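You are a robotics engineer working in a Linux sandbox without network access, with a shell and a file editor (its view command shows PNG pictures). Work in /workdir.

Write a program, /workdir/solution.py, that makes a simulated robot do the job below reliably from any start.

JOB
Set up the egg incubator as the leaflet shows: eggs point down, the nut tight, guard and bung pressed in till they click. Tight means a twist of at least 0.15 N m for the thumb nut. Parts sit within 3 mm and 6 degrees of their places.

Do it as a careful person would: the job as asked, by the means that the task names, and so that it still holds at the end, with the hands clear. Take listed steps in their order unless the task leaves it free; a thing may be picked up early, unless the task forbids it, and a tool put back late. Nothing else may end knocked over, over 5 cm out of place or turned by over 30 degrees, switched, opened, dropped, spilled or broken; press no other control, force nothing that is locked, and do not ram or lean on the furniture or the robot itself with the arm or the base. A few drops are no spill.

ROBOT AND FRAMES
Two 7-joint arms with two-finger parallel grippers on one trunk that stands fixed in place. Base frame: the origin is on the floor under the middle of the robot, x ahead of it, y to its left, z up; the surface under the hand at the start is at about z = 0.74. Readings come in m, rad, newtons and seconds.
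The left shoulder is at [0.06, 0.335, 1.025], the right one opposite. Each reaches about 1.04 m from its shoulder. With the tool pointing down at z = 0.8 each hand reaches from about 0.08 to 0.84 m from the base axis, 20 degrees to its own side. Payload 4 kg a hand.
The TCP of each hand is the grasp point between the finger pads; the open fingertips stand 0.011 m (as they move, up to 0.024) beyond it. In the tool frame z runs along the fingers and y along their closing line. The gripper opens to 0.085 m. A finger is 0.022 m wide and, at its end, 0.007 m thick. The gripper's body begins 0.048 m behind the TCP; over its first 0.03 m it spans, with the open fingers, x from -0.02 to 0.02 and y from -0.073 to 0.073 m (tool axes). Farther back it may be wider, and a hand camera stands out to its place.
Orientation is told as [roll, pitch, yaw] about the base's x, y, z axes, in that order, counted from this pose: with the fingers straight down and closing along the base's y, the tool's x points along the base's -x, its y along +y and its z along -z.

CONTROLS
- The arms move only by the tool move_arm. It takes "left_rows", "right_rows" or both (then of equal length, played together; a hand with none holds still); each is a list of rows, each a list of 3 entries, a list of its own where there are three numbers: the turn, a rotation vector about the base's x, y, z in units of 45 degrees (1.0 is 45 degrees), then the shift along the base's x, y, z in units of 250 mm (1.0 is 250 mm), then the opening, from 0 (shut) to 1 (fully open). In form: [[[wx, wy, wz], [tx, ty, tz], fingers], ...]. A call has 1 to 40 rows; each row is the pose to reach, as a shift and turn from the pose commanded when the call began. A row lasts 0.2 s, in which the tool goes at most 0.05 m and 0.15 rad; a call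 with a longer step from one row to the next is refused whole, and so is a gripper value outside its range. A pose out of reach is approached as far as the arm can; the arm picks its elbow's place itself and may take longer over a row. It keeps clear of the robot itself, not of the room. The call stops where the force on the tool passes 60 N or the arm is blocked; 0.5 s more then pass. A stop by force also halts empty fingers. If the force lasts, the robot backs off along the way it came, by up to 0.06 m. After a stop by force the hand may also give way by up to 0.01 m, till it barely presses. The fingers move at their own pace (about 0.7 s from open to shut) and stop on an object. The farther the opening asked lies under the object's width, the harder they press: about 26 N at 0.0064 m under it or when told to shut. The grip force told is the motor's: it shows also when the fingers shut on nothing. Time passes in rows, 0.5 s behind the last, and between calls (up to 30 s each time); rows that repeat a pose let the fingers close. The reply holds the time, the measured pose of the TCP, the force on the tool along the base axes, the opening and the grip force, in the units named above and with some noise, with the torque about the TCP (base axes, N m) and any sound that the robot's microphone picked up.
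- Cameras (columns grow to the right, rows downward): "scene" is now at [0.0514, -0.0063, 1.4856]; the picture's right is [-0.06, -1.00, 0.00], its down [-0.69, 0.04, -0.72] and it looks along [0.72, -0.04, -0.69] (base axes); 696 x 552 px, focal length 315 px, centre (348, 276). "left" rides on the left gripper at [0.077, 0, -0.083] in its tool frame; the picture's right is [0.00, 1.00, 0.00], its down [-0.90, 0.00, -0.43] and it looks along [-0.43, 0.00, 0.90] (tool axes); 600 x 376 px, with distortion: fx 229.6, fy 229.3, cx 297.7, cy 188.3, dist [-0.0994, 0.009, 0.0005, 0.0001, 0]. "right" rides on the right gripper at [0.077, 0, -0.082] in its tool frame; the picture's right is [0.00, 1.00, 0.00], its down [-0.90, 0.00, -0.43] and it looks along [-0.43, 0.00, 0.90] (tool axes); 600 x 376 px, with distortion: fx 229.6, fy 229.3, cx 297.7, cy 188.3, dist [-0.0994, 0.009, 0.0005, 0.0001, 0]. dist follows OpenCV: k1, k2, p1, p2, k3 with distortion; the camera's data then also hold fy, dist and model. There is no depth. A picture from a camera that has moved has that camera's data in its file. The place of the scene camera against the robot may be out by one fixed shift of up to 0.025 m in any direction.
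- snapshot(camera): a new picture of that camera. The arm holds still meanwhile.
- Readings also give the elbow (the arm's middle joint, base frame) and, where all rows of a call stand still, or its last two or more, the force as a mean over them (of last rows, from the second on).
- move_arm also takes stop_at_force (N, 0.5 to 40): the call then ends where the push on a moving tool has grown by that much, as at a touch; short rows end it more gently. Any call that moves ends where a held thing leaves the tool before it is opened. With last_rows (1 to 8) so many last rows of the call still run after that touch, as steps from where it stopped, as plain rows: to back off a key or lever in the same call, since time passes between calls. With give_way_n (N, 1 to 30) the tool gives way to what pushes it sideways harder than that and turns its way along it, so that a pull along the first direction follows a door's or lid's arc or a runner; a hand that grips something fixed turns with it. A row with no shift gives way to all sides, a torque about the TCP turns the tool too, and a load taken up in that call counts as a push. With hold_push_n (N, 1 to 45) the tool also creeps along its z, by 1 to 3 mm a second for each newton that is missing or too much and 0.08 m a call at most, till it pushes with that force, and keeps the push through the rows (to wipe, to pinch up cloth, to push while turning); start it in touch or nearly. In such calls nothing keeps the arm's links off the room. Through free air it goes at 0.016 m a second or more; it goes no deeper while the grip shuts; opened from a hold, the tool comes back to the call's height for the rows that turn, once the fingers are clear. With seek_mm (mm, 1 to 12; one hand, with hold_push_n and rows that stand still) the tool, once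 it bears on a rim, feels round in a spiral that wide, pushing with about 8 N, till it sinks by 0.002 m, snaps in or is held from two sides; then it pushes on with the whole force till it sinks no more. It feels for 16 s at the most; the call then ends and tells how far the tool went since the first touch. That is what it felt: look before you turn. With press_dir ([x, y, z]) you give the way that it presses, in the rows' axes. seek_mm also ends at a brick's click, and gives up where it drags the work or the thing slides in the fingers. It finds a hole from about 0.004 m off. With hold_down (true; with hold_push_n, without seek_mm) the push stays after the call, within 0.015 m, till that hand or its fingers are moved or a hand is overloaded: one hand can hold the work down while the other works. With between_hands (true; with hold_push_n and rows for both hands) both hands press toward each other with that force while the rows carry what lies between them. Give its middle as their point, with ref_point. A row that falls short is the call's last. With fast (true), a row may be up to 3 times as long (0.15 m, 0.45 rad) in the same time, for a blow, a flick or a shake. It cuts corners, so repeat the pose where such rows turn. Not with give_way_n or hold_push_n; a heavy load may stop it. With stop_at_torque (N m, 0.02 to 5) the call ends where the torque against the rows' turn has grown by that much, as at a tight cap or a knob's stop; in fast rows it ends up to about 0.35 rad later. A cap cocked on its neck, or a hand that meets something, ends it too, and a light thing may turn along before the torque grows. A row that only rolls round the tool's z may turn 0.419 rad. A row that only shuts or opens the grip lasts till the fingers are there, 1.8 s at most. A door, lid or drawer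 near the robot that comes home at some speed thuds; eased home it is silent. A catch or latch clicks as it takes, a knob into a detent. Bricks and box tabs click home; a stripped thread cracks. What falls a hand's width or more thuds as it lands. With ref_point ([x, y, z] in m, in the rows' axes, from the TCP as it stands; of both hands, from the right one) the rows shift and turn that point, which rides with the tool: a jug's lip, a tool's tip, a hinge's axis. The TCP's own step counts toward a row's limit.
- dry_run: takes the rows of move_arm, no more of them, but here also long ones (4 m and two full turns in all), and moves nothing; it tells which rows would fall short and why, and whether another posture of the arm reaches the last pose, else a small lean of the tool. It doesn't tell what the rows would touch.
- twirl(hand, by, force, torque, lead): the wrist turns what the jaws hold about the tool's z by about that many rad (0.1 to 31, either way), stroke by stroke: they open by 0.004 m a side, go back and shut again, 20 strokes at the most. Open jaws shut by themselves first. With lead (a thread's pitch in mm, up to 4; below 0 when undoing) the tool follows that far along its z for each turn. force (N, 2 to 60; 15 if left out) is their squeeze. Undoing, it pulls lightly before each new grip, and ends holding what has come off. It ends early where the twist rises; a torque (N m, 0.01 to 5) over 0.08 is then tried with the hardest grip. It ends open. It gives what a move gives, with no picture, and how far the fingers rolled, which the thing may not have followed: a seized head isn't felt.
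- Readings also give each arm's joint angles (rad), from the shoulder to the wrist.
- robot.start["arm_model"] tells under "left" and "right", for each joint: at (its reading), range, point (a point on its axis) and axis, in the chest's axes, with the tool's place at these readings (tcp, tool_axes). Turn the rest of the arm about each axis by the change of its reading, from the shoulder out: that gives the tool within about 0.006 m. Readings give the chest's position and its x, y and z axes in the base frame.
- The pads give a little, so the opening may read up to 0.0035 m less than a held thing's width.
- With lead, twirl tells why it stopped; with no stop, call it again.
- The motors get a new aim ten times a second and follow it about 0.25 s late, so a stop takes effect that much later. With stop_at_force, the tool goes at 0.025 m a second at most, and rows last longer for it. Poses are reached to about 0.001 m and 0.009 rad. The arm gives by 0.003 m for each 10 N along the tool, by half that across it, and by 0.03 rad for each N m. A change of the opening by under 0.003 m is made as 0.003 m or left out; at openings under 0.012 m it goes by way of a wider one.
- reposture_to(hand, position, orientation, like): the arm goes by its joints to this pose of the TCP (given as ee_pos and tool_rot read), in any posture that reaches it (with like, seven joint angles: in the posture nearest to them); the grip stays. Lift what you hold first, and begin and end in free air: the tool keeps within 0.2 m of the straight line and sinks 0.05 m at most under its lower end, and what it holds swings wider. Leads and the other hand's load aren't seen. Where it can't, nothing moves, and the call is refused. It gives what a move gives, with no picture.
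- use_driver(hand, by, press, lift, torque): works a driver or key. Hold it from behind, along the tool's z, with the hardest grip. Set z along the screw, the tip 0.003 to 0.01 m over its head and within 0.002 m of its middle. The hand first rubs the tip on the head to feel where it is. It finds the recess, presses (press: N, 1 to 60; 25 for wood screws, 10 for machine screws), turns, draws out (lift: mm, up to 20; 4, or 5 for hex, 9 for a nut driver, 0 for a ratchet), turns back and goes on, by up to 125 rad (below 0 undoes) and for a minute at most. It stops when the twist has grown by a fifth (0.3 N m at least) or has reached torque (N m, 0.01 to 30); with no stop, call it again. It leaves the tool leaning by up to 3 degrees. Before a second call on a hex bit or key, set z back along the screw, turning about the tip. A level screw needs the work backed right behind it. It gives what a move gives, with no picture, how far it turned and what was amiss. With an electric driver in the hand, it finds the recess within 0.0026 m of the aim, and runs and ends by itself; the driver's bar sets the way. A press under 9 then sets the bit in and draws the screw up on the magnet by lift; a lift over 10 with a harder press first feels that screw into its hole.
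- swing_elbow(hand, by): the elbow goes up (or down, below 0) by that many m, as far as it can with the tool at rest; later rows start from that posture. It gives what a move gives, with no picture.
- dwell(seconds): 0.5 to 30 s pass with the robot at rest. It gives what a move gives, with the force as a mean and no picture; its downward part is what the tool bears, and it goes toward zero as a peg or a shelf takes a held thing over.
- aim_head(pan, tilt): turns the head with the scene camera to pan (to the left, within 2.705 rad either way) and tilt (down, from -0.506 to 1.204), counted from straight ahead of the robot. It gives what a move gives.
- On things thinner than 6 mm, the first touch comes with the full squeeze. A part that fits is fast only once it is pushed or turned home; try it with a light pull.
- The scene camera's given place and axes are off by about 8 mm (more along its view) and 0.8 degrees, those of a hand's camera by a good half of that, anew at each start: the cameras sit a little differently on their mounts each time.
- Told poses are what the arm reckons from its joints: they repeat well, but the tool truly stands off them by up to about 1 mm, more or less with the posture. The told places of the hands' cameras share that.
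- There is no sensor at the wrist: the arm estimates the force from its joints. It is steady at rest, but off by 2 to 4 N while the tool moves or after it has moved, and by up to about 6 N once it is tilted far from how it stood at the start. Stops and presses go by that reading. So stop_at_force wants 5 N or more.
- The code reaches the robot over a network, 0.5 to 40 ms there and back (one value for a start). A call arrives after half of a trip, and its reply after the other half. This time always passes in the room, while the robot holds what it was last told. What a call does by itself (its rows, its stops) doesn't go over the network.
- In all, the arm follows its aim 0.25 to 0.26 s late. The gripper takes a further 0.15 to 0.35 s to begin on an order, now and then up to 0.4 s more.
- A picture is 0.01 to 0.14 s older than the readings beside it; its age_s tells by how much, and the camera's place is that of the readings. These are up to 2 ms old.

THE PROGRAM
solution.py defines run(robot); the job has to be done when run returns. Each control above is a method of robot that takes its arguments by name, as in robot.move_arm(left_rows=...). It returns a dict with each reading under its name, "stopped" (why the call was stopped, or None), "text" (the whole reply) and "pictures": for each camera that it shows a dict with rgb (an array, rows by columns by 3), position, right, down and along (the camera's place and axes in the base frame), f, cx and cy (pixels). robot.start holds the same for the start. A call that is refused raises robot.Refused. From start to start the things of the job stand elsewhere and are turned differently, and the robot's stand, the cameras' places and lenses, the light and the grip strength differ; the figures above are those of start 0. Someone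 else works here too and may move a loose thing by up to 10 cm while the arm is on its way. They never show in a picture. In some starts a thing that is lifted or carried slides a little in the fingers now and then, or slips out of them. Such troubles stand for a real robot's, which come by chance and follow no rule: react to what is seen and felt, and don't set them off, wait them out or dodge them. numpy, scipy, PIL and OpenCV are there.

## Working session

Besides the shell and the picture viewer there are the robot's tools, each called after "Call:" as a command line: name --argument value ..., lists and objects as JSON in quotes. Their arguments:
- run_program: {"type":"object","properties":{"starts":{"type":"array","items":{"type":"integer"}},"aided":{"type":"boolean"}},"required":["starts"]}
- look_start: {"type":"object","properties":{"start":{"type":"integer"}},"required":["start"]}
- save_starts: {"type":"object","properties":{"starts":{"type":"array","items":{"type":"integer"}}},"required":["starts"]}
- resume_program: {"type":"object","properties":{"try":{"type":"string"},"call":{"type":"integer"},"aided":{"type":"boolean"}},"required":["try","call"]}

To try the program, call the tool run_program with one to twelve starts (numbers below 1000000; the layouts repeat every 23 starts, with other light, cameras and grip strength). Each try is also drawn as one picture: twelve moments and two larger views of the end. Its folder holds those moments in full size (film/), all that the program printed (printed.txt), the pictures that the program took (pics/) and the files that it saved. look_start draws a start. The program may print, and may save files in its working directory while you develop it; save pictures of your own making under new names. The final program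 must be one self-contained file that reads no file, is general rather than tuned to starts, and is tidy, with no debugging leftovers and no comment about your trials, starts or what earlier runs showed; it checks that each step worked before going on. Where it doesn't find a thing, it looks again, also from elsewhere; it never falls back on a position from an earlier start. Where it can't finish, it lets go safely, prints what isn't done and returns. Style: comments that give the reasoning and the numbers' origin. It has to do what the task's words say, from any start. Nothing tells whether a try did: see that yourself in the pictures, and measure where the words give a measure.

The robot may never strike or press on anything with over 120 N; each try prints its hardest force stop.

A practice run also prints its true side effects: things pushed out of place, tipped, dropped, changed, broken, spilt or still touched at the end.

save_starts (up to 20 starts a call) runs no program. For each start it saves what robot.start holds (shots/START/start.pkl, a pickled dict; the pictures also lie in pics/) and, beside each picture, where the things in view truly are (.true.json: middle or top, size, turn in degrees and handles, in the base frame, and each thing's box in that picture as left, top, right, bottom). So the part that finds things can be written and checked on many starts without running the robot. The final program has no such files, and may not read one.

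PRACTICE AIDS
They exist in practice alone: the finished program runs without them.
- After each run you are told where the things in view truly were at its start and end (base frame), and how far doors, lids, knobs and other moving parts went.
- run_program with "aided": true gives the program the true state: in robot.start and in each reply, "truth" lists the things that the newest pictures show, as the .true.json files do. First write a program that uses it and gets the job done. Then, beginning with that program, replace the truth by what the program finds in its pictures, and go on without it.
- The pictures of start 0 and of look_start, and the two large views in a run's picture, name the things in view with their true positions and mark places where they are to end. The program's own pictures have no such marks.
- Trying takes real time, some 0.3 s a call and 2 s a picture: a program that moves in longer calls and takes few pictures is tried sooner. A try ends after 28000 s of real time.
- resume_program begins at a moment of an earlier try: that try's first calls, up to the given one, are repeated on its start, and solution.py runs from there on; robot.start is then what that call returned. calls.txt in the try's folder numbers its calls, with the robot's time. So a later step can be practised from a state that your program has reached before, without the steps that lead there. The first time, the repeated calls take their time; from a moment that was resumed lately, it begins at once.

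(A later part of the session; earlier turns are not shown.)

```bash
cd /workdir && cat src/p2_vision.py
```

```text
# ---------------------------------------------------------------------------------------------------------------
# Seeing
# ---------------------------------------------------------------------------------------------------------------

class Camera:
    """What is learnt about a hand camera during the run."""

    def __init__(self):
        self.told = None             # its axes and place in the tool's frame, as its first picture tells them
        self.mount = np.zeros(6)     # true place less told place: shift and rotation in the camera's axes
        self.table_colour = None     # all colours are judged against the table's, which cancels the light's cast
        self.calibrated = False


def lookup(image, uv):
    """The image's values at points uv (..., 2), interpolated."""
    flat = uv.reshape(-1, 2).astype(np.float32)
    padded = np.vstack([flat, np.zeros((-len(flat) % 512, 2), np.float32)]).reshape(-1, 512, 2)
    values = cv2.remap(image, padded, None, cv2.INTER_LINEAR, borderMode=cv2.BORDER_REPLICATE)
    return values.reshape((-1,) + image.shape[2:])[:len(flat)].reshape(uv.shape[:-1] + image.shape[2:])


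class View:
    """A picture of a hand camera, with the camera's place and the hand that hides part of it."""

    def __init__(self, picture, camera, tool_R, tool_p, opening, held=None):
        self.rgb, self.camera, self.held = picture['rgb'], camera, held
        if camera.told is None:
            u, _, vt = np.linalg.svd(np.array([picture['right'], picture['down'], picture['along']]).T)
            camera.told = tool_R.T @ u @ vt, tool_R.T @ (picture['position'] - tool_p)
        # The told places of camera and tool differ by up to 1 mm. Only the tool's is used, so that both agree.
        self.told_R, self.told_p = tool_R @ camera.told[0], tool_p + tool_R @ camera.told[1]
        self.focal = np.array([picture['f'], picture.get('fy', picture['f'])])
        self.centre = np.array([picture['cx'], picture['cy']])
        self.dist = np.array(picture.get('dist', np.zeros(5)), float)
        self.hand = Thing('hand', tool_R, tool_p, Shape(hand_solids(opening)[:11]))
        self.cache = {}

    @property
    def R(self):
        return self.told_R @ turn(self.camera.mount[3:])

    @property
    def p(self):
        return self.told_p + self.told_R @ self.camera.mount[:3]

    def pixels(self, local):
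        depth = np.maximum(local[..., 2], 5 * MM)
        x, y = local[..., 0] / depth, local[..., 1] / depth
        k1, k2, p1, p2, k3 = self.dist
        r2 = x * x + y * y
        bend = 1 + r2 * (k1 + r2 * (k2 + r2 * k3))
        return np.stack([x * bend + 2 * p1 * x * y + p2 * (r2 + 2 * x * x),
                         y * bend + p1 * (r2 + 2 * y * y) + 2 * p2 * x * y], -1) * self.focal + self.centre

    def project(self, points):
        return self.pixels((points - self.p) @ self.R)

    def shows(self, points, border=6):
        local = (points - self.p) @ self.R
        uv = self.pixels(local)
        ahead = np.hypot(local[..., 0], local[..., 1]) < 1.9 * local[..., 2]
        return ahead & np.all((uv > border) & (uv < np.array(self.rgb.shape[1::-1]) - border), -1)

    def free_of_hand(self):
        """1 where the picture isn't hidden by the fingers."""
        mask = np.ones(self.rgb.shape[:2], np.float32)
        for centre, half in zip(self.hand.shape.centres, self.hand.shape.halves):
            grid = np.stack(np.meshgrid(*[np.linspace(-h, h, 3) for h in half + 3 * MM]), -1).reshape(-1, 3)
            uv = self.project((centre + grid) @ self.hand.R.T + self.hand.p)
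            cv2.fillConvexPoly(mask, cv2.convexHull(np.clip(uv, -2000, 2000).astype(np.int32)), 0)
        return mask

    def log_colour(self):
        smooth = cv2.GaussianBlur(self.rgb.astype(np.float32), (0, 0), 1.0) + 4
        red, green, blue = np.log(smooth).transpose(2, 0, 1)
        return np.dstack([red - green, blue - green, green])

    def colour(self, name):
        """How well each pixel has this colour, 0 to 1. The limits lie midway between the parts' colours."""
        if name not in self.cache:
            a, b, light = (self.log_colour() - self.camera.table_colour).astype(np.float32).transpose(2, 0, 1)
            grey = ramp(b - a, 0.13, 0.24) * ramp(b - a, 0.75, 0.55)
            tan = ramp(b, -0.04, -0.11) * ramp(b, -0.75, -0.55) * ramp(a, 0.5, 0.35)
            self.cache[name] = {
                'yellow': lambda: ramp(b, -0.45, -0.7) * ramp(np.abs(a), 0.35, 0.2),
                'blue': lambda: ramp(b - a, 0.6, 0.9) * ramp(b, 0.2, 0.35),
                'green': lambda: ramp(a, -0.3, -0.5) * ramp(b, 0.2, 0.05),
                'white': lambda: grey * ramp(light, 0.1, 0.4),
                'black': lambda: grey * ramp(light, -0.2, -0.5),
                'shell': lambda: tan * ramp(a, 0.02, 0.065),
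                'wood': lambda: tan * ramp(a, 0.09, 0.05) * ramp(a, -0.2, -0.1) * ramp(light, -0.2, 0.1),
                'table': lambda: ramp(np.hypot(a, b - 0.02), 0.15, 0.1) * ramp(np.abs(light), 0.6, 0.45),
                'metal': lambda: metal_map(a, b, light),
            }[name]().astype(np.float32)
        return self.cache[name]

    def channel(self, name):
        """A mix of red, green and blue in which a part stands out; 'any' keeps brightness and both hues."""
        key = 'channel ' + name
        if key not in self.cache:
            r, g, b = (self.rgb * np.float32(100 / np.exp(self.camera.table_colour[2]))).transpose(2, 0, 1)
            self.cache[key] = np.ascontiguousarray({
                'yellow': lambda: g - b, 'green': lambda: g - r, 'blue': lambda: b - r,
                'white': lambda: np.minimum(np.minimum(r, g), b), 'light': lambda: (r + g + b) / 3,
                'dark': lambda: -(r + g + b) / 3, 'any': lambda: np.dstack([(r + g + b) / 3, r - g, g - b]),
            }[name](), np.float32)
        return self.cache[key]

    def slopes(self, name, blur):
        key = name, blur
        if key not in self.cache:
            smooth = np.atleast_3d(cv2.GaussianBlur(self.channel(name), (0, 0), blur))
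            self.cache[key] = [np.ascontiguousarray(g).squeeze() for g in np.gradient(smooth, axis=(1, 0))]
        return self.cache[key]


def metal_map(a, b, light):
    """Polished steel mirrors the room: it is greyer than the table just around it, and lighter or darker."""
    def local(x):
        return x - cv2.resize(cv2.medianBlur(cv2.resize(x, None, fx=1 / 12, fy=1 / 12), 5), x.shape[::-1])

    greyer, lighter = local(b - a), local(light)
    return ramp(greyer + 0.15 * np.abs(lighter), 0.04, 0.16) * ramp(b - a, 0.7, 0.5) * ramp(b - a, -0.05, 0.03)


def learn_table_colour(views):
    """The table fills most of the area before the robot, so its colour is the median there."""
    grid = np.mgrid[0.3:0.8:0.01, -0.5:0.45:0.01, TABLE:TABLE + 0.5].reshape(3, -1).T
    found = []
    for view in views:
        uv = view.project(grid[view.shows(grid)])
        found.append(lookup(view.log_colour(), uv)[lookup(view.free_of_hand(), uv) > 0.5])
    found = np.vstack(found)
    near = np.linalg.norm((found - np.median(found, 0))[:, :2], axis=1) < 0.1
    views[0].camera.table_colour = np.median(found[near], 0)


RAY_STEPS = np.cumsum(np.r_[2, np.linspace(1.5, 5, 44)]) * MM


def hidden(view, points, thing, others):
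    """Which points of a thing lie behind something: each line of sight is followed for 150 mm."""
    rays = unit(view.p - points)
    steps = points[:, None] + rays[:, None] * RAY_STEPS[:, None]
    blocked = np.zeros(len(points), bool)
    for other in [thing] + [o for o in [*others, view.held] if o and o is not thing]:
        to_other = other.middle - points
        along = np.clip(np.sum(to_other * rays, 1), 0, RAY_STEPS[-1])
        near = ~blocked & (np.linalg.norm(to_other - along[:, None] * rays, axis=1) < other.shape.radius + 2 * MM)
        if near.any():
            # A line of sight grazes the thing's own surface, and begins on whatever the thing touches.
            margin = -0.7 * MM if other is thing else np.minimum(0.15 * RAY_STEPS - 1.5 * MM, 1.2 * MM)
            blocked[near] = np.any(other.distance(steps[near], True) < margin, 1)
    steps = view.p - rays[:, None] * np.arange(50, 146, 3)[:, None] * MM
    before = np.linalg.norm(steps - view.p, axis=2) < np.linalg.norm(points - view.p, axis=1)[:, None] - 2 * MM
    margin = 1.5 * MM if view.camera.calibrated else 6 * MM
    return blocked | np.any((view.hand.distance(steps) < margin) & before, 1)


class Edges:
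    """Points on the outlines of a thing as a view should show them, with the outward normals in the picture."""

    def __init__(self, view, thing, others):
        R, p = view.R, view.p
        points, ahead, index = [np.zeros((0, 3))], [np.zeros((0, 3))], [np.zeros(0, int)]
        for k, outline in enumerate(thing.shape.outlines):
            world = outline.points @ thing.R.T + thing.p
            local = (world - p) @ R
            if local[:, 2].min() < 10 * MM:
                continue
            flat = local[:, :2] / local[:, 2:] * view.focal
            i = cv2.convexHull(flat.astype(np.float32), returnPoints=False)[:, 0]
            j = np.roll(i, -1)
            lengths = np.linalg.norm(flat[j] - flat[i], axis=1)
            ends = np.r_[0, np.cumsum(lengths)]
            along = np.arange(outline.gap / 2, ends[-1], max(outline.gap, ends[-1] / 400))
            e = np.searchsorted(ends, along) - 1
            i, j, t = i[e], j[e], (along - ends[e]) / lengths[e]
            t = t * local[i, 2] / (t * local[i, 2] + (1 - t) * local[j, 2])
            keep = outline.points[i, 2] * (1 - t) + outline.points[j, 2] * t > outline.above
            points.append((world[i] + (world[j] - world[i]) * t[:, None])[keep])
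            ahead.append(unit(world[j] - world[i])[keep])
            index.append(np.full(keep.sum(), k))
        points, ahead, index = np.vstack(points), np.vstack(ahead), np.concatenate(index)
        self.total = max(len(points), 1)
        keep = view.shows(points)
        if keep.any():
            keep[keep] = ~hidden(view, points[keep], thing, others)
        self.view, self.points, self.index = view, points[keep], index[keep]
        self.uv = view.project(self.points)
        tangent = unit(view.project(self.points + 0.1 * MM * ahead[keep]) - self.uv)
        self.normals = np.c_[tangent[:, 1], -tangent[:, 0]]
        self.groups = [(thing.shape.outlines[k], self.index == k) for k in np.unique(self.index)]
        # Pixels per metre by which each point moves in the picture as it moves along the base's axes.
        self.motion = np.stack([view.project(self.points + 0.1 * MM * axis) - self.uv for axis in np.eye(3)], -1) / (
            0.1 * MM)

    def measure(self, reach):
        """Finds the real edge along each normal: its offset (px) and a weight that is 0 where there is none."""
        offsets, weights = np.zeros(len(self.uv)), np.zeros(len(self.uv))
        s = np.arange(-reach - 1.5, reach + 1.6, 0.25)
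        for outline, chosen in self.groups:
            uv, n = self.uv[chosen], self.normals[chosen]
            line = uv[:, None] + n[:, None] * s[:, None]
            image = self.view.channel(outline.channel)
            profile = sum(lookup(image, line + k * n[:, None, ::-1] * [-1, 1]) for k in (-1, 0, 1)) / 3
            slope = 4 * gaussian_filter1d(profile, 2.5, axis=1, order=1, mode='nearest')
            slope = np.linalg.norm(slope, axis=2) if outline.channel == 'any' else -outline.sign * slope
            merit = np.tanh(slope / 25) * np.exp(-0.5 * (s / reach) ** 2)
            if outline.colour:
                merit = merit * (0.15 + lookup(self.view.colour(outline.colour), line - 2 * outline.sign * n[:, None]))
            peak = (slope[:, 1:-1] >= slope[:, :-2]) & (slope[:, 1:-1] > slope[:, 2:])
            k, row = np.argmax(merit[:, 1:-1] * peak, 1) + 1, np.arange(len(uv))
            before, top, after = slope[row, k - 1], slope[row, k], slope[row, k + 1]
            offsets[chosen] = s[k] + 0.25 * np.clip((after - before) / np.maximum(
                2 * (2 * top - before - after), 1e-6), -1, 1)
            # The grain of the pictures alone gives slopes of 1 to 2 grey levels a pixel.
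            weights[chosen] = ramp(top, 2, 6) * peak[row, k - 1]
        return offsets, weights

    def colour_match(self):
        match = np.ones(len(self.uv))
        for outline, chosen in self.groups:
            if outline.colour:
                beside = self.uv[chosen] - 2.5 * outline.sign * self.normals[chosen]
                match[chosen] = ramp(lookup(self.view.colour(outline.colour), beside), -0.1, 0.5)
        return match


def on_table(thing):
    """The ways in which a thing on a level surface is free, as columns of shift and turn, one sigma each."""
    turns = thing.kind in ('base', 'plate', 'cover', 'stand', 'block') or 0.5 < thing.tilt < np.pi - 0.5
    return np.diag([10 * MM, 10 * MM, 0, 0, 0, 10 * DEG * turns])


def fit(thing, views, others=(), reaches=(4, 2.5, 1.5), freedom=None, calibrate=False):
    """Moves the thing (and, to calibrate, the camera on its mount) until its outlines lie on the pictures' edges.

    Sets and returns thing.score, the share of the outline in sight that an edge of the right colour confirms.
    """
    freedom = on_table(thing) if freedom is None else freedom
    mount_sigma = np.r_[[6 * MM] * 3, [0.6 * DEG] * 3] * calibrate
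    camera = views[0].camera
    gone = np.r_[np.zeros(6), camera.mount / np.maximum(mount_sigma, 1e-9) * calibrate]
    for reach in reaches:
        rows, offsets, weights = [], [], []
        for view in views:
            edges = Edges(view, thing, others)
            push = np.einsum('ni,nij->nj', edges.normals, edges.motion)
            own = np.c_[push, np.cross(edges.points - thing.middle, push)] @ freedom
            mount = -np.c_[push @ view.R, np.cross(edges.points - view.p, push) @ view.R] * mount_sigma
            offset, weight = edges.measure(reach)
            rows.append(np.c_[own, mount]), offsets.append(offset), weights.append(weight)
        rows, offsets, weights = np.vstack(rows), np.concatenate(offsets), np.concatenate(weights)
        step = np.zeros(12)
        for scale in np.linspace(reach, 0.25 * reach, 6):
            # Neighbouring points err alike, so each counts as if it were good to a whole pixel only.
            w = weights / (1 + ((offsets - rows @ step) / scale) ** 2)
            step = np.linalg.solve(rows.T @ (rows * w[:, None]) + np.eye(12), rows.T @ (w * offsets) - gone)
        gone += step
        move = freedom @ step[:6]
        thing.shift(move[:3], move[3:])
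        camera.mount = camera.mount + mount_sigma * step[6:]
    return rate(thing, views, others)


def rate(thing, views, others=()):
    """The share of the visible outline that the pictures confirm; thing.seen is the share that is visible."""
    good = count = total = 0
    for view in views:
        edges = Edges(view, thing, others)
        offsets, weights = edges.measure(2)
        good += np.sum(weights * np.exp(-0.5 * (offsets / 0.9) ** 2) * edges.colour_match())
        count, total = count + len(offsets), total + edges.total
    thing.score, thing.seen, thing.evidence = good / (count + 5), count / total, good - 0.35 * count
    return thing.score


def slide(thing, views, others, radius):
    """Slides the thing over a grid on the table to where its outlines meet the most edges; returns that merit."""
    step = max(radius / 9, 1.0 * MM)
    grid = np.mgrid[-radius:radius + step / 2:step, -radius:radius + step / 2:step].reshape(2, -1).T
    merit, count = np.zeros(len(grid)), 0
    for view in views:
        edges = Edges(view, thing, others)
        blur = float(np.clip(np.round(0.5 * step * view.focal[0] / np.linalg.norm(thing.middle - view.p)), 1, 3))
        count += len(edges.uv)
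        for outline, chosen in edges.groups:
            n = edges.normals[chosen]
            uv = edges.uv[chosen] + np.einsum('nij,gj->gni', edges.motion[chosen][..., :2], grid)
            gx, gy = [lookup(g, uv).reshape(uv.shape[:2] + (-1,)) for g in view.slopes(outline.channel, blur)]
            across, along = gx * n[:, :1] + gy * n[:, 1:], gx * n[:, 1:] - gy * n[:, :1]
            across = np.linalg.norm(across, axis=2) if outline.channel == 'any' else -outline.sign * across[..., 0]
            value = np.tanh(np.maximum(across - 0.7 * np.linalg.norm(along, axis=2), 0) * blur / 6)
            if outline.colour:
                value *= 0.25 + 0.75 * lookup(view.colour(outline.colour), uv - 2.5 * outline.sign * n)
            merit += value.sum(1)
    thing.shift(np.r_[grid[np.argmax(merit)], 0])
    return merit.max() / (count + 10)


CELL = 3 * MM
AREA = np.moveaxis(np.mgrid[0.15:1.05:CELL, -0.85:0.75:CELL], 0, -1)


def top_map(views, colour, height):
    """The colour seen from above on a level plane, over AREA; steep and near views count most."""
    points = np.dstack([AREA, np.full(AREA.shape[:2], TABLE + height)])
    total, weights = np.zeros(AREA.shape[:2]), np.zeros(AREA.shape[:2])
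    for view in views:
        uv, away = view.project(points), points - view.p
        weight = (0.3 * np.abs(away[..., 2]) / np.sum(away ** 2, 2)) ** 3
        weight = np.minimum(weight, 1) * view.shows(points, 2) * lookup(view.free_of_hand(), uv)
        total += weight * lookup(view.colour(colour), uv)
        weights += weight
    return (total / (weights + 2e-3)).astype(np.float32)


def match_patch(picture, inside, border, yaws, count, spacing):
    """The best places (merit, xy, yaw) for a patch with colour where inside(x, y) and none where border(x, y)."""
    span = np.arange(-80, 81) * CELL
    x, y = np.meshgrid(span, span, indexing='ij')
    merits = []
    for yaw in yaws:
        u, v = np.cos(yaw) * x + np.sin(yaw) * y, np.cos(yaw) * y - np.sin(yaw) * x
        plus, minus = inside(u, v), border(u, v) & ~inside(u, v)
        cut = min(np.argmax((plus | minus).any(0)), np.argmax((plus | minus).any(1)))
        kernel = (plus / plus.sum() - minus / minus.sum())[cut:161 - cut, cut:161 - cut]
        merits.append(cv2.filter2D(picture, -1, kernel.astype(np.float32), borderType=cv2.BORDER_CONSTANT))
    merit, which = np.max(merits, 0), np.argmax(merits, 0)
    found = []
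    for _ in range(count):
        cell = np.unravel_index(np.argmax(merit), merit.shape)
        found.append((merit[cell], AREA[cell], yaws[which[cell]]))
        merit[np.linalg.norm(AREA - AREA[cell], axis=2) < spacing] = -1
    return found


def covered(things, height):
    """The cells of AREA that these things stand on."""
    mask = np.zeros(AREA.shape[:2], bool)
    for thing in things:
        near = np.linalg.norm(AREA - thing.middle[:2], axis=2) < thing.shape.radius
        points = np.c_[AREA[near], np.full(near.sum(), TABLE + height)]
        mask[near] |= thing.distance(points) < 2 * MM
    return mask


def best_views(views, point, count=3):
    """The views that show a point best: from near, and clear of the fingers."""
    ring = point + circle(0, 0, 0, 0.02, 6)
    merits = [np.mean(view.shows(ring) * lookup(view.free_of_hand(), view.project(ring)))
              / np.linalg.norm(point - view.p) for view in views]
    return [views[k] for k in np.argsort(merits)[::-1][:count] if merits[k] > 0.3 * max(merits)]


def guesses(kind, xy, yaw, things):
    """The poses that a thing seen at about xy may have, each with whether it is free to slide."""
    if len(SHAPES[kind].patch) == 4:
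        return [(resting(kind, xy, yaw + flip), True) for flip in (0, np.pi)[:1 if kind in ('stand', 'block') else 2]]
    poses = []
    for rest in RESTS.get(kind, [None]):
        lying = rest is not None and 45 < rest[0] < 135
        poses += [(resting(kind, xy, a, rest), True) for a in np.arange(0, 360, 20 if lying else 360) * DEG]
    return poses + [(seat, False) for seat in holder_seats(kind, things) if np.linalg.norm(seat.p[:2] - xy) < 30 * MM]


def identify(kind, xy, yaw, views, things, radius=14 * MM):
    """The pose near xy that fits the views best, or None."""
    views = best_views(views, np.r_[xy, TABLE + SHAPES[kind].patch[1] * MM], 4 if SHAPES[kind].radius > 0.1 else 3)
    if not views:
        return None
    near = [t for t in things if np.linalg.norm(t.middle[:2] - xy) < t.shape.radius + SHAPES[kind].radius + 0.1]
    ranked = []
    for thing, loose in guesses(kind, xy, yaw, near):
        merit = slide(thing, views, near, radius if loose else 3 * MM)
        if not loose or all(t.distance(thing.middle) > 7 * MM for t in near):
            ranked.append((merit, thing))
    ranked.sort(key=lambda entry: -entry[0])
    # The best of each way to rest is fitted, and the runner-up too, since a lying thing may lie end for end.
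    best_of_rest = {(round(t.tilt, 1), round(t.middle[2], 3)): t for _, t in ranked[::-1]}
    finalists = [t for m, t in ranked if m > 0.6 * ranked[0][0] and t in best_of_rest.values()]
    for thing in list(finalists):
        if 0.5 < thing.tilt < np.pi - 0.5:
            finalists.append(thing.copy())
            finalists[-1].shift(np.zeros(3), UP * np.pi)
    for thing in finalists:
        fit(thing, views, near)
    # Things stand upright far more often than not, so another pose has to fit clearly better.
    return max(finalists, key=lambda t: t.evidence * (1.08 if t.tilt < 0.1 else 1), default=None)


# The least score that shows a thing to be there; glass and polished steel give only part of their outline.
ENOUGH = {'cover': 0.3, 'thermometer': 0.42, 'stand': 0.3, 'base': 0.35, 'block': 0.35}


def enough(thing, least=None):
    return thing is not None and thing.score > (least or ENOUGH.get(thing.kind, 0.42))


def search(kind, views, things, count=1, around=None, least=None):
    """Looks for up to `count` things of a kind, apart from the known things; around = (xy, radius) narrows it."""
    colour, height, half_x, *half_y = SHAPES[kind].patch
    a = half_x * MM
    picture = top_map(views, colour, height * MM)
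    holders = {'egg': 'stand', 'thermometer': 'block'}.get(kind)
    picture[covered([t for t in things if t.kind != holders], 8 * MM)] = 0
    picture[np.hypot(AREA[..., 0], np.abs(AREA[..., 1]) - 0.335) > 1.0] = 0
    if around:
        picture[np.linalg.norm(AREA - around[0][:2], axis=2) > around[1] + SHAPES[kind].radius] = 0
    if half_y:
        b = half_y[0] * MM
        seeds = match_patch(picture, lambda u, v: (np.abs(u) < a) & (np.abs(v) < b),
                            lambda u, v: (np.abs(u) < a + 15 * MM) & (np.abs(v) < b + 15 * MM),
                            np.arange(0, 180, 3) * DEG, count + 3, 1.5 * a)
    else:
        seeds = match_patch(picture, lambda u, v: np.hypot(u, v) < a, lambda u, v: np.hypot(u, v) < a + 12 * MM,
                            [0.0], count + (7 if kind == 'thermometer' else 4), 1.5 * a)
    seeds = [(xy, yaw) for merit, xy, yaw in seeds if merit > max(0.08, 0.3 * seeds[0][0])]
    if kind == 'thermometer':
        # In its block it shows its dial, and little steel.
        seeds = [(seat.p[:2], 0) for seat in holder_seats(kind, things)] + seeds
    found = []
    for xy, yaw in seeds:
        if sum(t.score > 0.65 for t in found) >= count:
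            break
        thing = identify(kind, xy, yaw, views, things + [t for t in found if t.score > 0.55])
        if enough(thing, least) and all(np.linalg.norm(t.middle - thing.middle) > 30 * MM for t in found):
            found.append(thing)
    return sorted(found, key=lambda t: -t.score)[:count]


def find_leaflet(views):
    """The leaflet's lower edge is the long line where the table turns white, at the far side."""
    picture = np.maximum(top_map(views, 'white', 5 * MM), 0) * (AREA[..., 0] > 0.6)
    merit, xy, yaw = match_patch(picture, lambda u, v: (u > 0) & (u < 20 * MM) & (np.abs(v) < 0.21),
                                 lambda u, v: (u > -20 * MM) & (u < 20 * MM) & (np.abs(v) < 0.235),
                                 np.arange(-20, 21, 2) * DEG, 1, 0)[0]
    return [Thing('leaflet', turn(UP * yaw) @ turn([0, 24 * DEG, 0]), np.r_[xy, TABLE])] if merit > 0.25 else []
```

```bash
cd /workdir && cat src/p3_arm.py
```

```text
# ---------------------------------------------------------------------------------------------------------------
# Moving
# ---------------------------------------------------------------------------------------------------------------

DOWN = np.diag([-1.0, 1.0, -1.0])                       # the tool's axes at roll = pitch = yaw = 0
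UPPER_ARM, FOREARM, WRIST = 0.4208, 0.3143, 0.3095      # between the joints of arm_model, and on to the TCP
FULL_OPENING = 85 * MM
ROW_SHIFT, ROW_TURN = 0.042, 0.13                       # a little under what one row may take
HOVER = 70 * MM                                         # from this high the camera's axis meets the grasp point


def tool_axes(angles):
    return Rotation.from_euler('xyz', angles).as_matrix() @ DOWN


def tool_angles(R):
    return Rotation.from_matrix(R @ DOWN).as_euler('xyz')


def rotation_between(R0, R1):
    return Rotation.from_matrix(R1 @ R0.T).as_rotvec()


def dot(a, b):
    return np.sum(a * b, -1)


def barrier(x, easy, limit):
    """A cost that is 0 up to `easy`, grows to 1 at `limit` and is infinite beyond."""
    return np.where((x - limit) * (limit - easy) > 0, np.inf, ramp(x, easy, limit) ** 2)


def crowding(R, p, points, things):
    """The cost of the hand's points being near things, at each of the poses (R, p); infinite at a touch."""
    world = points @ R.transpose(0, 2, 1) + p[:, None]
    cost = np.where(world[..., 2].min(1) < TABLE + 2.5 * MM, np.inf, 0.0)
    for thing in things:
        near = np.isfinite(cost) & (np.linalg.norm(p - thing.middle, axis=1) < thing.shape.radius + 0.2)
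        if near.any():
            gap = thing.gap(world[near], 25 * MM).min(1)
            cost[near] += np.where(gap < 1.5 * MM, np.inf, 5 * (np.exp(-gap / (5 * MM)) - np.exp(-5)))
    return cost


class Arm:
    """One arm with its gripper and camera. R and p are the tool's pose as last told."""

    def __init__(self, robot, side):
        self.robot, self.side, self.camera = robot, side, Camera()
        self.outward = 1 if side == 'left' else -1
        start = robot.start
        self.shoulder = start['chest position'] + np.dot(start['arm_model'][side]['point'][1], start['chest axes'])
        self.read(start)
        self.asked = min(self.opening, FULL_OPENING)
        self.load = None        # the thing in the fingers, in the tool's frame
        self.parked = False

    def read(self, reply):
        self.reply, self.stopped = reply, reply['stopped']
        self.R, self.p = tool_axes(reply[self.side + '_tool_rot']), np.array(reply[self.side + '_ee_pos'])
        self.opening, self.squeeze = reply[self.side + '_opening'], reply[self.side + '_grip_force']
        self.joints = reply[self.side + '_joint angles']

    def call(self, control, **arguments):
        self.parked = False
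        try:
            self.read(getattr(self.robot, control)(**arguments))
        except self.robot.Refused as refusal:
            raise Trouble(f'the {self.side} arm refused to move ({refusal})')

    @property
    def held(self):
        return self.load.moved(self.R, self.p)

    def look(self):
        picture = self.robot.snapshot(camera=self.side)['pictures'][self.side]
        return View(picture, self.camera, self.R, self.p, self.opening, self.load and self.held)

    def posture(self, R, p):
        """For tool poses, with the elbow at its highest: how far the wrist is from the shoulder, and the joints."""
        y, z = R[..., 1], R[..., 2]
        wrist = p - WRIST * z - self.shoulder
        span = np.linalg.norm(wrist, axis=-1)
        heading = np.arctan2(wrist[..., 1], wrist[..., 0])
        elbow = np.arccos(np.clip((span ** 2 - UPPER_ARM ** 2 - FOREARM ** 2) / (2 * UPPER_ARM * FOREARM), -1, 1))
        rise = np.arcsin(wrist[..., 2] / span) + np.arctan2(FOREARM * np.sin(elbow), UPPER_ARM + FOREARM * np.cos(elbow))
        level = np.stack([np.cos(heading), np.sin(heading), 0 * heading], -1)
        forearm = level * np.cos(rise - elbow)[..., None] + UP * np.sin(rise - elbow)[..., None]
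        hinge, across = np.cross(forearm, z), np.cross(UP, level)
        roll = np.arctan2(dot(np.cross(across, hinge), forearm), dot(across, hinge))
        bend = np.arccos(np.clip(dot(forearm, z), -1, 1))
        twist = np.arctan2(dot(np.cross(hinge, y), z), -dot(hinge, y))
        return span, heading, np.pi / 2 - rise, elbow, roll, bend, twist

    def strain(self, R, p):
        """The cost of holding the tool at these poses; the limits leave room for the elbow to be elsewhere."""
        span, heading, _, _, roll, bend, twist = self.posture(R, p)
        return (3 * barrier(span, 0.68, 0.728) + barrier(span, 0.42, 0.3)
                + 2 * barrier(-self.outward * heading, 35 * DEG, 62 * DEG)      # across the trunk
                + 2 * barrier(bend, 1.75, 1.96) + 2 * barrier(bend * np.cos(roll), 0.7, 0.25)
                + 2 * barrier(np.abs(twist), 1.9, 2.7))

    def effort(self, R, p, points, things):
        """The cost of working at these poses, coming from straight above."""
        cost = self.strain(R, p) / 2 + self.strain(R, p + HOVER * UP) / 2
        # An upright tool sees best, and level jaws don't press a thing into what it stands on.
        cost += 3 * barrier(np.arccos(np.clip(-R[:, 2, 2], -1, 1)), 0, 56 * DEG)
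        cost += 3 * barrier(np.abs(R[:, 2, 1]), 0, np.sin(32 * DEG))
        possible = np.isfinite(cost)
        cost[possible] += crowding(R[possible], p[possible], points, things)
        return cost

    def follow(self, poses, **options):
        """Plays poses that are one row apart; tells whether the tool came to the last."""
        # A row's turn counts from where its call began and must stay under half a turn, hence 20 rows a call.
        for first in range(0, len(poses), 20):
            part = poses[first:first + 20]
            rows = [[(rotation_between(self.R, R) / (45 * DEG)).tolist(), ((p - self.p) / 0.25).tolist(),
                     self.asked / FULL_OPENING] for R, p in part]
            self.call('move_arm', **{self.side + '_rows': rows}, **options)
            R, p = part[-1]
            if self.stopped or np.linalg.norm(p - self.p) > 6 * MM or np.linalg.norm(rotation_between(self.R, R)) > 0.02:
                return False
        return True

    def move(self, R, p, step=20 * MM, **options):
        """Goes straight to a pose, `step` in each row."""
        shift, rotation = p - self.p, rotation_between(self.R, R)
        count = int(max(np.linalg.norm(shift) / step, np.linalg.norm(rotation) / (step * ROW_TURN / ROW_SHIFT))) + 1
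        shares = np.r_[np.arange(1, count + 1) / count, 1]
        return self.follow([(turn(rotation * s) @ self.R, self.p + shift * s) for s in shares], **options)

    def descend(self, R, p, heights):
        """Comes down over p by stages. Each takes out the error of the last, and the joints keep their sense,
        whereas going back and forth would leave up to 1 mm of play each time."""
        for height in heights:
            self.move(R, p + height * UP)

    def rise(self, by=HOVER):
        """Goes straight up, and draws in toward the shoulder if the arm is too short for that."""
        p = self.p + by * UP
        inward = unit((self.shoulder - p) * [1, 1, 0])
        while by > 0 and self.posture(self.R, p)[0] > 0.732:
            p = p + 2 * MM * inward
        return self.move(self.R, p, 15 * MM)

    def set_opening(self, opening):
        self.asked = float(np.clip(opening, 0, FULL_OPENING))
        self.follow([(self.R, self.p)])

    def route(self, R, p, things):
        """The cheapest of some ways to a pose: up, across while turning, and down, drawn in as far as is needed."""
        start, change = tool_angles(self.R), tool_angles(R) - tool_angles(self.R)
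        # The last joint can't pass half a turn either way, which decides the way round for the yaw.
        (_, heading, *_), (_, new_heading, *_, twist) = self.posture(self.R, self.p), self.posture(R, p)
        expected = twist + self.outward * self.joints[6] + new_heading - heading
        change[2] = expected + wrap(change[2] - expected)
        points = np.vstack([hand_points(self.opening), hand_points(self.asked)])[::2]
        if self.load:
            shape = self.load.shape
            points = np.vstack([points] + [skin(c, h, 15 * MM) @ self.load.R.T + self.load.p
                                           for c, h in zip(shape.centres, shape.halves)])
        ends, best = np.array([self.p, p]), (np.inf, None)
        inward = unit((self.shoulder - ends) * [1, 1, 0])
        for detour, lift, draw in sorted((lift + draw / 2, lift, draw) for lift in (0, 0.02, 0.04, 0.07, 0.1, 0.14, 0.2)
                                         for draw in (0, 0.03, 0.07, 0.12, 0.2)):
            if 20 * detour >= best[0]:
                break
            corner = ends + inward * np.minimum(draw, np.linalg.norm(self.shoulder - ends, axis=1) - 0.35)[:, None].clip(0)
            corner[:, 2] = np.maximum(ends[:, 2], ends[:, 2].min() + lift)
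            angles, places, crossing = [], [], []
            for a, b, s0, s1 in ((self.p, corner[0], 0, 0), (corner[0], corner[1], 0, 1), (corner[1], p, 1, 1)):
                count = max(np.linalg.norm(b - a) / ROW_SHIFT, np.abs(change).sum() * (s1 - s0) / ROW_TURN)
                if count > 0.02:
                    # Each leg's last pose comes twice, so that the arm doesn't cut the corner.
                    s = np.r_[np.arange(1, int(count) + 2) / (int(count) + 1), 1][:, None]
                    angles.append(start + change * (s0 + (s1 - s0) * s)), places.append(a + (b - a) * s)
                    crossing += [s1 > s0] * len(s)
            if not places:
                return [(R, p)]
            axes, places = tool_axes(np.vstack(angles)), np.vstack(places)
            span, *_, roll, bend, _ = self.posture(axes, places)
            world = points @ axes.transpose(0, 2, 1) + places[:, None]
            gap = np.min([thing.gap(world).min(1) for thing in things] + [world[..., 2].min(1) - TABLE], 0)
            # Something may have been moved unseen, so the way across passes over the tallest loose thing, an egg.
            low = world[crossing][..., 2].min(initial=2) - TABLE
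            cost = (20 * detour + 40 * np.exp(-gap.min() / (8 * MM)) + 8 * np.exp(-gap / (10 * MM)).sum()
                    + 8 * ramp(low, 80 * MM, 50 * MM) + 10 * ramp(span, 0.715, 0.74).max() ** 2 + 50 * (span > 0.735).sum()
                    + 10 * ramp(bend, 1.85, 2.05).max() ** 2 + 10 * ramp(bend * np.cos(roll), 0.5, 0.1).max() ** 2)
            if gap.min() > 2 * MM and cost < best[0]:
                best = cost, list(zip(axes, places))
        if best[1] is None:
            raise Trouble(f'there is no free way for the {self.side} hand')
        return best[1]

    def travel(self, R, p, things):
        """Goes to a pose over the things. The controller lets the elbow drift; if that leaves the tool short,
        the arm takes a fresh posture high up and near the shoulder, and goes again."""
        for retry in range(3):
            if self.follow(self.route(R, p, things)) or self.lost_load():
                return
            if retry == 0:
                self.call('swing_elbow', hand=self.side, by=0.1)
                continue
            clear = np.r_[self.shoulder[:2] + 0.42 * unit((self.p - self.shoulder)[:2]), 1.04]
            self.follow(self.route(self.R, clear, things))
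            angles = tool_angles(R)
            _, heading, upper, elbow, roll, bend, twist = self.posture(R, clear)
            like = [-self.outward * heading, upper, 0, elbow, self.outward * roll, bend, -self.outward * twist]
            self.call('reposture_to', hand=self.side, position=clear.tolist(), orientation=angles.tolist(),
                      like=[float(q) for q in like])
        raise Trouble(f'the {self.side} arm did not reach {np.round(p, 2)}')

    def lost_load(self):
        """Empty fingers go on to the opening asked, where the motor's force ends unless they are shut."""
        return self.load is not None and (self.squeeze < 4 or self.opening < self.width - 4.5 * MM)

    def park(self, things):
        if not self.parked:
            self.travel(tool_axes([0, 0, self.outward * 60 * DEG]), np.array([0.30, self.outward * 0.52, 1.03]), things)
            self.parked = True


# ---------------------------------------------------------------------------------------------------------------
# Choosing how to take and set down a thing
# ---------------------------------------------------------------------------------------------------------------

# Where a kind is gripped (mm): the place on its axis, its width there, how far past it the fingertips should reach.
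GRIPS = {'pot': [((0, 0, 26), 46, 12)], 'guard': [((0, 0, 19), 16, 7)], 'plate': [((-31, 0, 22), 16, 12)],
         'nut': [((0, 0, 15), 26, 6)], 'egg': [((0, 0, 31.5), 42.6, 9)], 'cover': [((0, 0, 80), 12, 8)],
         'bung': [((0, 0, 14), 26.6, 5)], 'thermometer': [((0, 0, 39.7), 30, 5), ((0, 0, 14), 3.2, 6)]}
SPINS = np.arange(0, 360, 15) * DEG
ROOM = 12 * MM, 7 * MM      # how much wider than a thing the fingers open to take it, and to let it go


def is_round(kind):
    return kind not in ('plate', 'cover')


class Holds:
    """All the ways to hold a kind of thing, as tool poses in its frame, indexed by [way, spin about its axis].

    The jaws always close across the thing's axis, so that the tool can lean as it likes without tilting the thing.
    """

    def __init__(self, kind):
        spins = np.array([0, np.pi]) if kind == 'cover' else SPINS
        ways = [(np.array(centre) * MM, width * MM, depth * share * MM, share, pitch)
                for centre, width, depth in GRIPS[kind] for share in (1, 0.65, 0.35)
                for pitch in np.arange(-180, 180, 7.5) * DEG]
        self.centre, self.width, depth, share, self.pitch = map(np.array, zip(*ways))
        angles = np.stack(np.broadcast_arrays(0, self.pitch[:, None], spins), -1)
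        self.R = tool_axes(angles.reshape(-1, 3)).reshape(len(ways), len(spins), 3, 3)
        beyond = depth - np.array([finger_reach(width) for width in self.width])
        self.p = self.centre[:, None] + self.R[..., 2] * beyond[:, None, None]
        self.cost = np.repeat(3 * (1 - share) ** 2 + (self.width < 6 * MM), len(spins)).reshape(len(ways), -1)
        for way, width in enumerate(self.width):
            # The hand must be clear of the rest of the thing; for a round thing one spin tells for all.
            some = slice(1) if is_round(kind) else slice(None)
            world = open_hand(width, ROOM[1]) @ self.R[way, some].transpose(0, 2, 1) + self.p[way, some, None]
            self.cost[way] += np.where(SHAPES[kind].distance(world).min(1) < 1.5 * MM, np.inf, 0)

    def efforts(self, arms, thing, others, room):
        """The cost of each hold on the thing where it is, indexed by [arm, way, spin]."""
        R, p = thing.R @ self.R, thing.p + self.p @ thing.R.T
        cost = np.full((len(arms),) + self.cost.shape, np.inf)
        for width in np.unique(self.width):
            chosen = np.isfinite(self.cost) & (self.width == width)[:, None] & (R[..., 2, 2] < -0.5)
            for k, arm in enumerate(arms):
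                cost[k][chosen] = arm.effort(R[chosen], p[chosen], open_hand(width, room), others)
        return cost


@functools.lru_cache(None)
def open_hand(width, room):
    """The hand's points around a thing; the fingertips are taken as far out as they come when they close."""
    return hand_points(width + room) + UP * (finger_reach(width) - finger_reach(width + room))


holds_of = functools.lru_cache(None)(Holds)


class Plan:
    """The best hand and hold to bring a thing to a goal, given the efforts at both ends."""

    def __init__(self, arms, thing, goal, taking, setting):
        holds = holds_of(thing.kind)
        total = taking + holds.cost + (setting.min(2, keepdims=True) if is_round(thing.kind) else setting)
        total += np.array([0.3 * arm.parked for arm in arms])[:, None, None]
        k, way, spin = np.unravel_index(np.argmin(total), total.shape)
        self.thing, self.goal, self.arm, self.cost = thing, goal, arms[k], total[k, way, spin]
        self.R, self.p, self.width, self.centre = holds.R[way, spin], holds.p[way, spin], holds.width[way], holds.centre[way]
        self.pitch = holds.pitch[way]

    def tool(self):
        return self.thing.R @ self.R, self.thing.p + self.thing.R @ self.p


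def free_spots(thing, others, near, count):
    """Roomy places on the table, well within both arms' reach, from `near` outward."""
    grid = np.mgrid[0.32:0.63:0.02, -0.5:0.36:0.02, TABLE + 0.015:TABLE + 1].reshape(3, -1).T
    room = np.min([other.distance(grid) for other in others], 0) - thing.shape.radius
    merit = np.where(room > 15 * MM, np.minimum(room, 0.09) - 0.12 * np.linalg.norm(grid - near, axis=1), -np.inf)
    spots = []
    while len(spots) < count and np.isfinite(merit.max()):
        spots.append(grid[np.argmax(merit), :2])
        merit[np.linalg.norm(grid[:, :2] - spots[-1], axis=1) < 0.15] = -np.inf
    return spots


def resting_places(thing, others, near):
    """Poses in which the thing can be put down for a fresh grip."""
    places = []
    for xy in free_spots(thing, others, near, 3):
        for rest in RESTS.get(thing.kind, [(0, thing.shape.middle[2] / MM)]):
            # An egg isn't stood on its point on the bare table, and nothing is turned upside down.
            if rest[0] < 135 and (thing.kind, rest[0]) != ('egg', 0):
                turnable = rest[0] > 45 or not is_round(thing.kind)
                places += [resting(thing.kind, xy, yaw, rest) for yaw in (SPINS[::3] if turnable else [0])]
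    return places + [seat for seat in holder_seats(thing.kind, others)
                     if all(o.kind != thing.kind or o.distance(seat.middle) > 15 * MM for o in others)]


def plan_move(arms, parts, goals, things):
    """The best next move toward getting one of the parts into one of the goals (the first is preferred).

    Where no single hold serves at both ends, the move ends at a resting place from which the next one can.
    """
    holds = holds_of(parts[0].kind)

    def efforts(thing, part, room):
        return holds.efforts(arms, thing, [t for t in things if t is not part], room)

    @functools.lru_cache(None)
    def setting(k, inside):
        # A part that is in the incubator already, but badly, isn't in its own way.
        cost = efforts(goals[k].released(), inside, ROOM[1]) + goals[k].reluctance
        if goals[k].kind == 'thermometer':
            cost += 1.5 * ramp(holds.pitch, 5 * DEG, 30 * DEG)[:, None]     # the head would hide the stem
        return cost

    def onward(part, taking):
        inside = part if any(np.linalg.norm(part.p - goal.p) < 0.15 for goal in goals) else None
        best = None
        for k, goal in enumerate(goals):
            plan = Plan(arms, part, goal, taking, setting(k, inside))
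            best = plan if best is None or plan.cost < best.cost else best
            if best.cost < 5:
                break
        return best

    for room in ROOM:
        takings = [efforts(part, part, room) for part in parts]
        plans = [onward(part, taking) for part, taking in zip(parts, takings)]
        for k, part in enumerate(parts):
            # An awkward direct move is weighed against two easy ones, but not while another part goes easily.
            if plans[k].cost > 12 and (part.tilt > 0.5 or min(plan.cost for plan in plans) > 12):
                for place in resting_places(part, [t for t in things if t is not part], (part.p + goals[0].p) / 2):
                    there = efforts(place, part, ROOM[0])
                    plan = Plan(arms, part, place, takings[k], there)
                    if plan.cost + 4 < plans[k].cost:
                        # If no move leads on from there either, it still helps that the part is more upright.
                        plan.cost += 4 + min(onward(part, there).cost, 40 if place.tilt < part.tilt - 0.7 else np.inf)
                        plans[k] = min(plans[k], plan, key=lambda p: p.cost)
        # Lying parts go first: the tool has to lean to set them upright, which takes room.
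        best = min(plans, key=lambda plan: plan.cost - 20 * (plan.thing.tilt > 0.5))
        if np.isfinite(best.cost):
            best.room = room
            return best
    raise Trouble(f'neither hand can take the {parts[0].kind} where it is')
```

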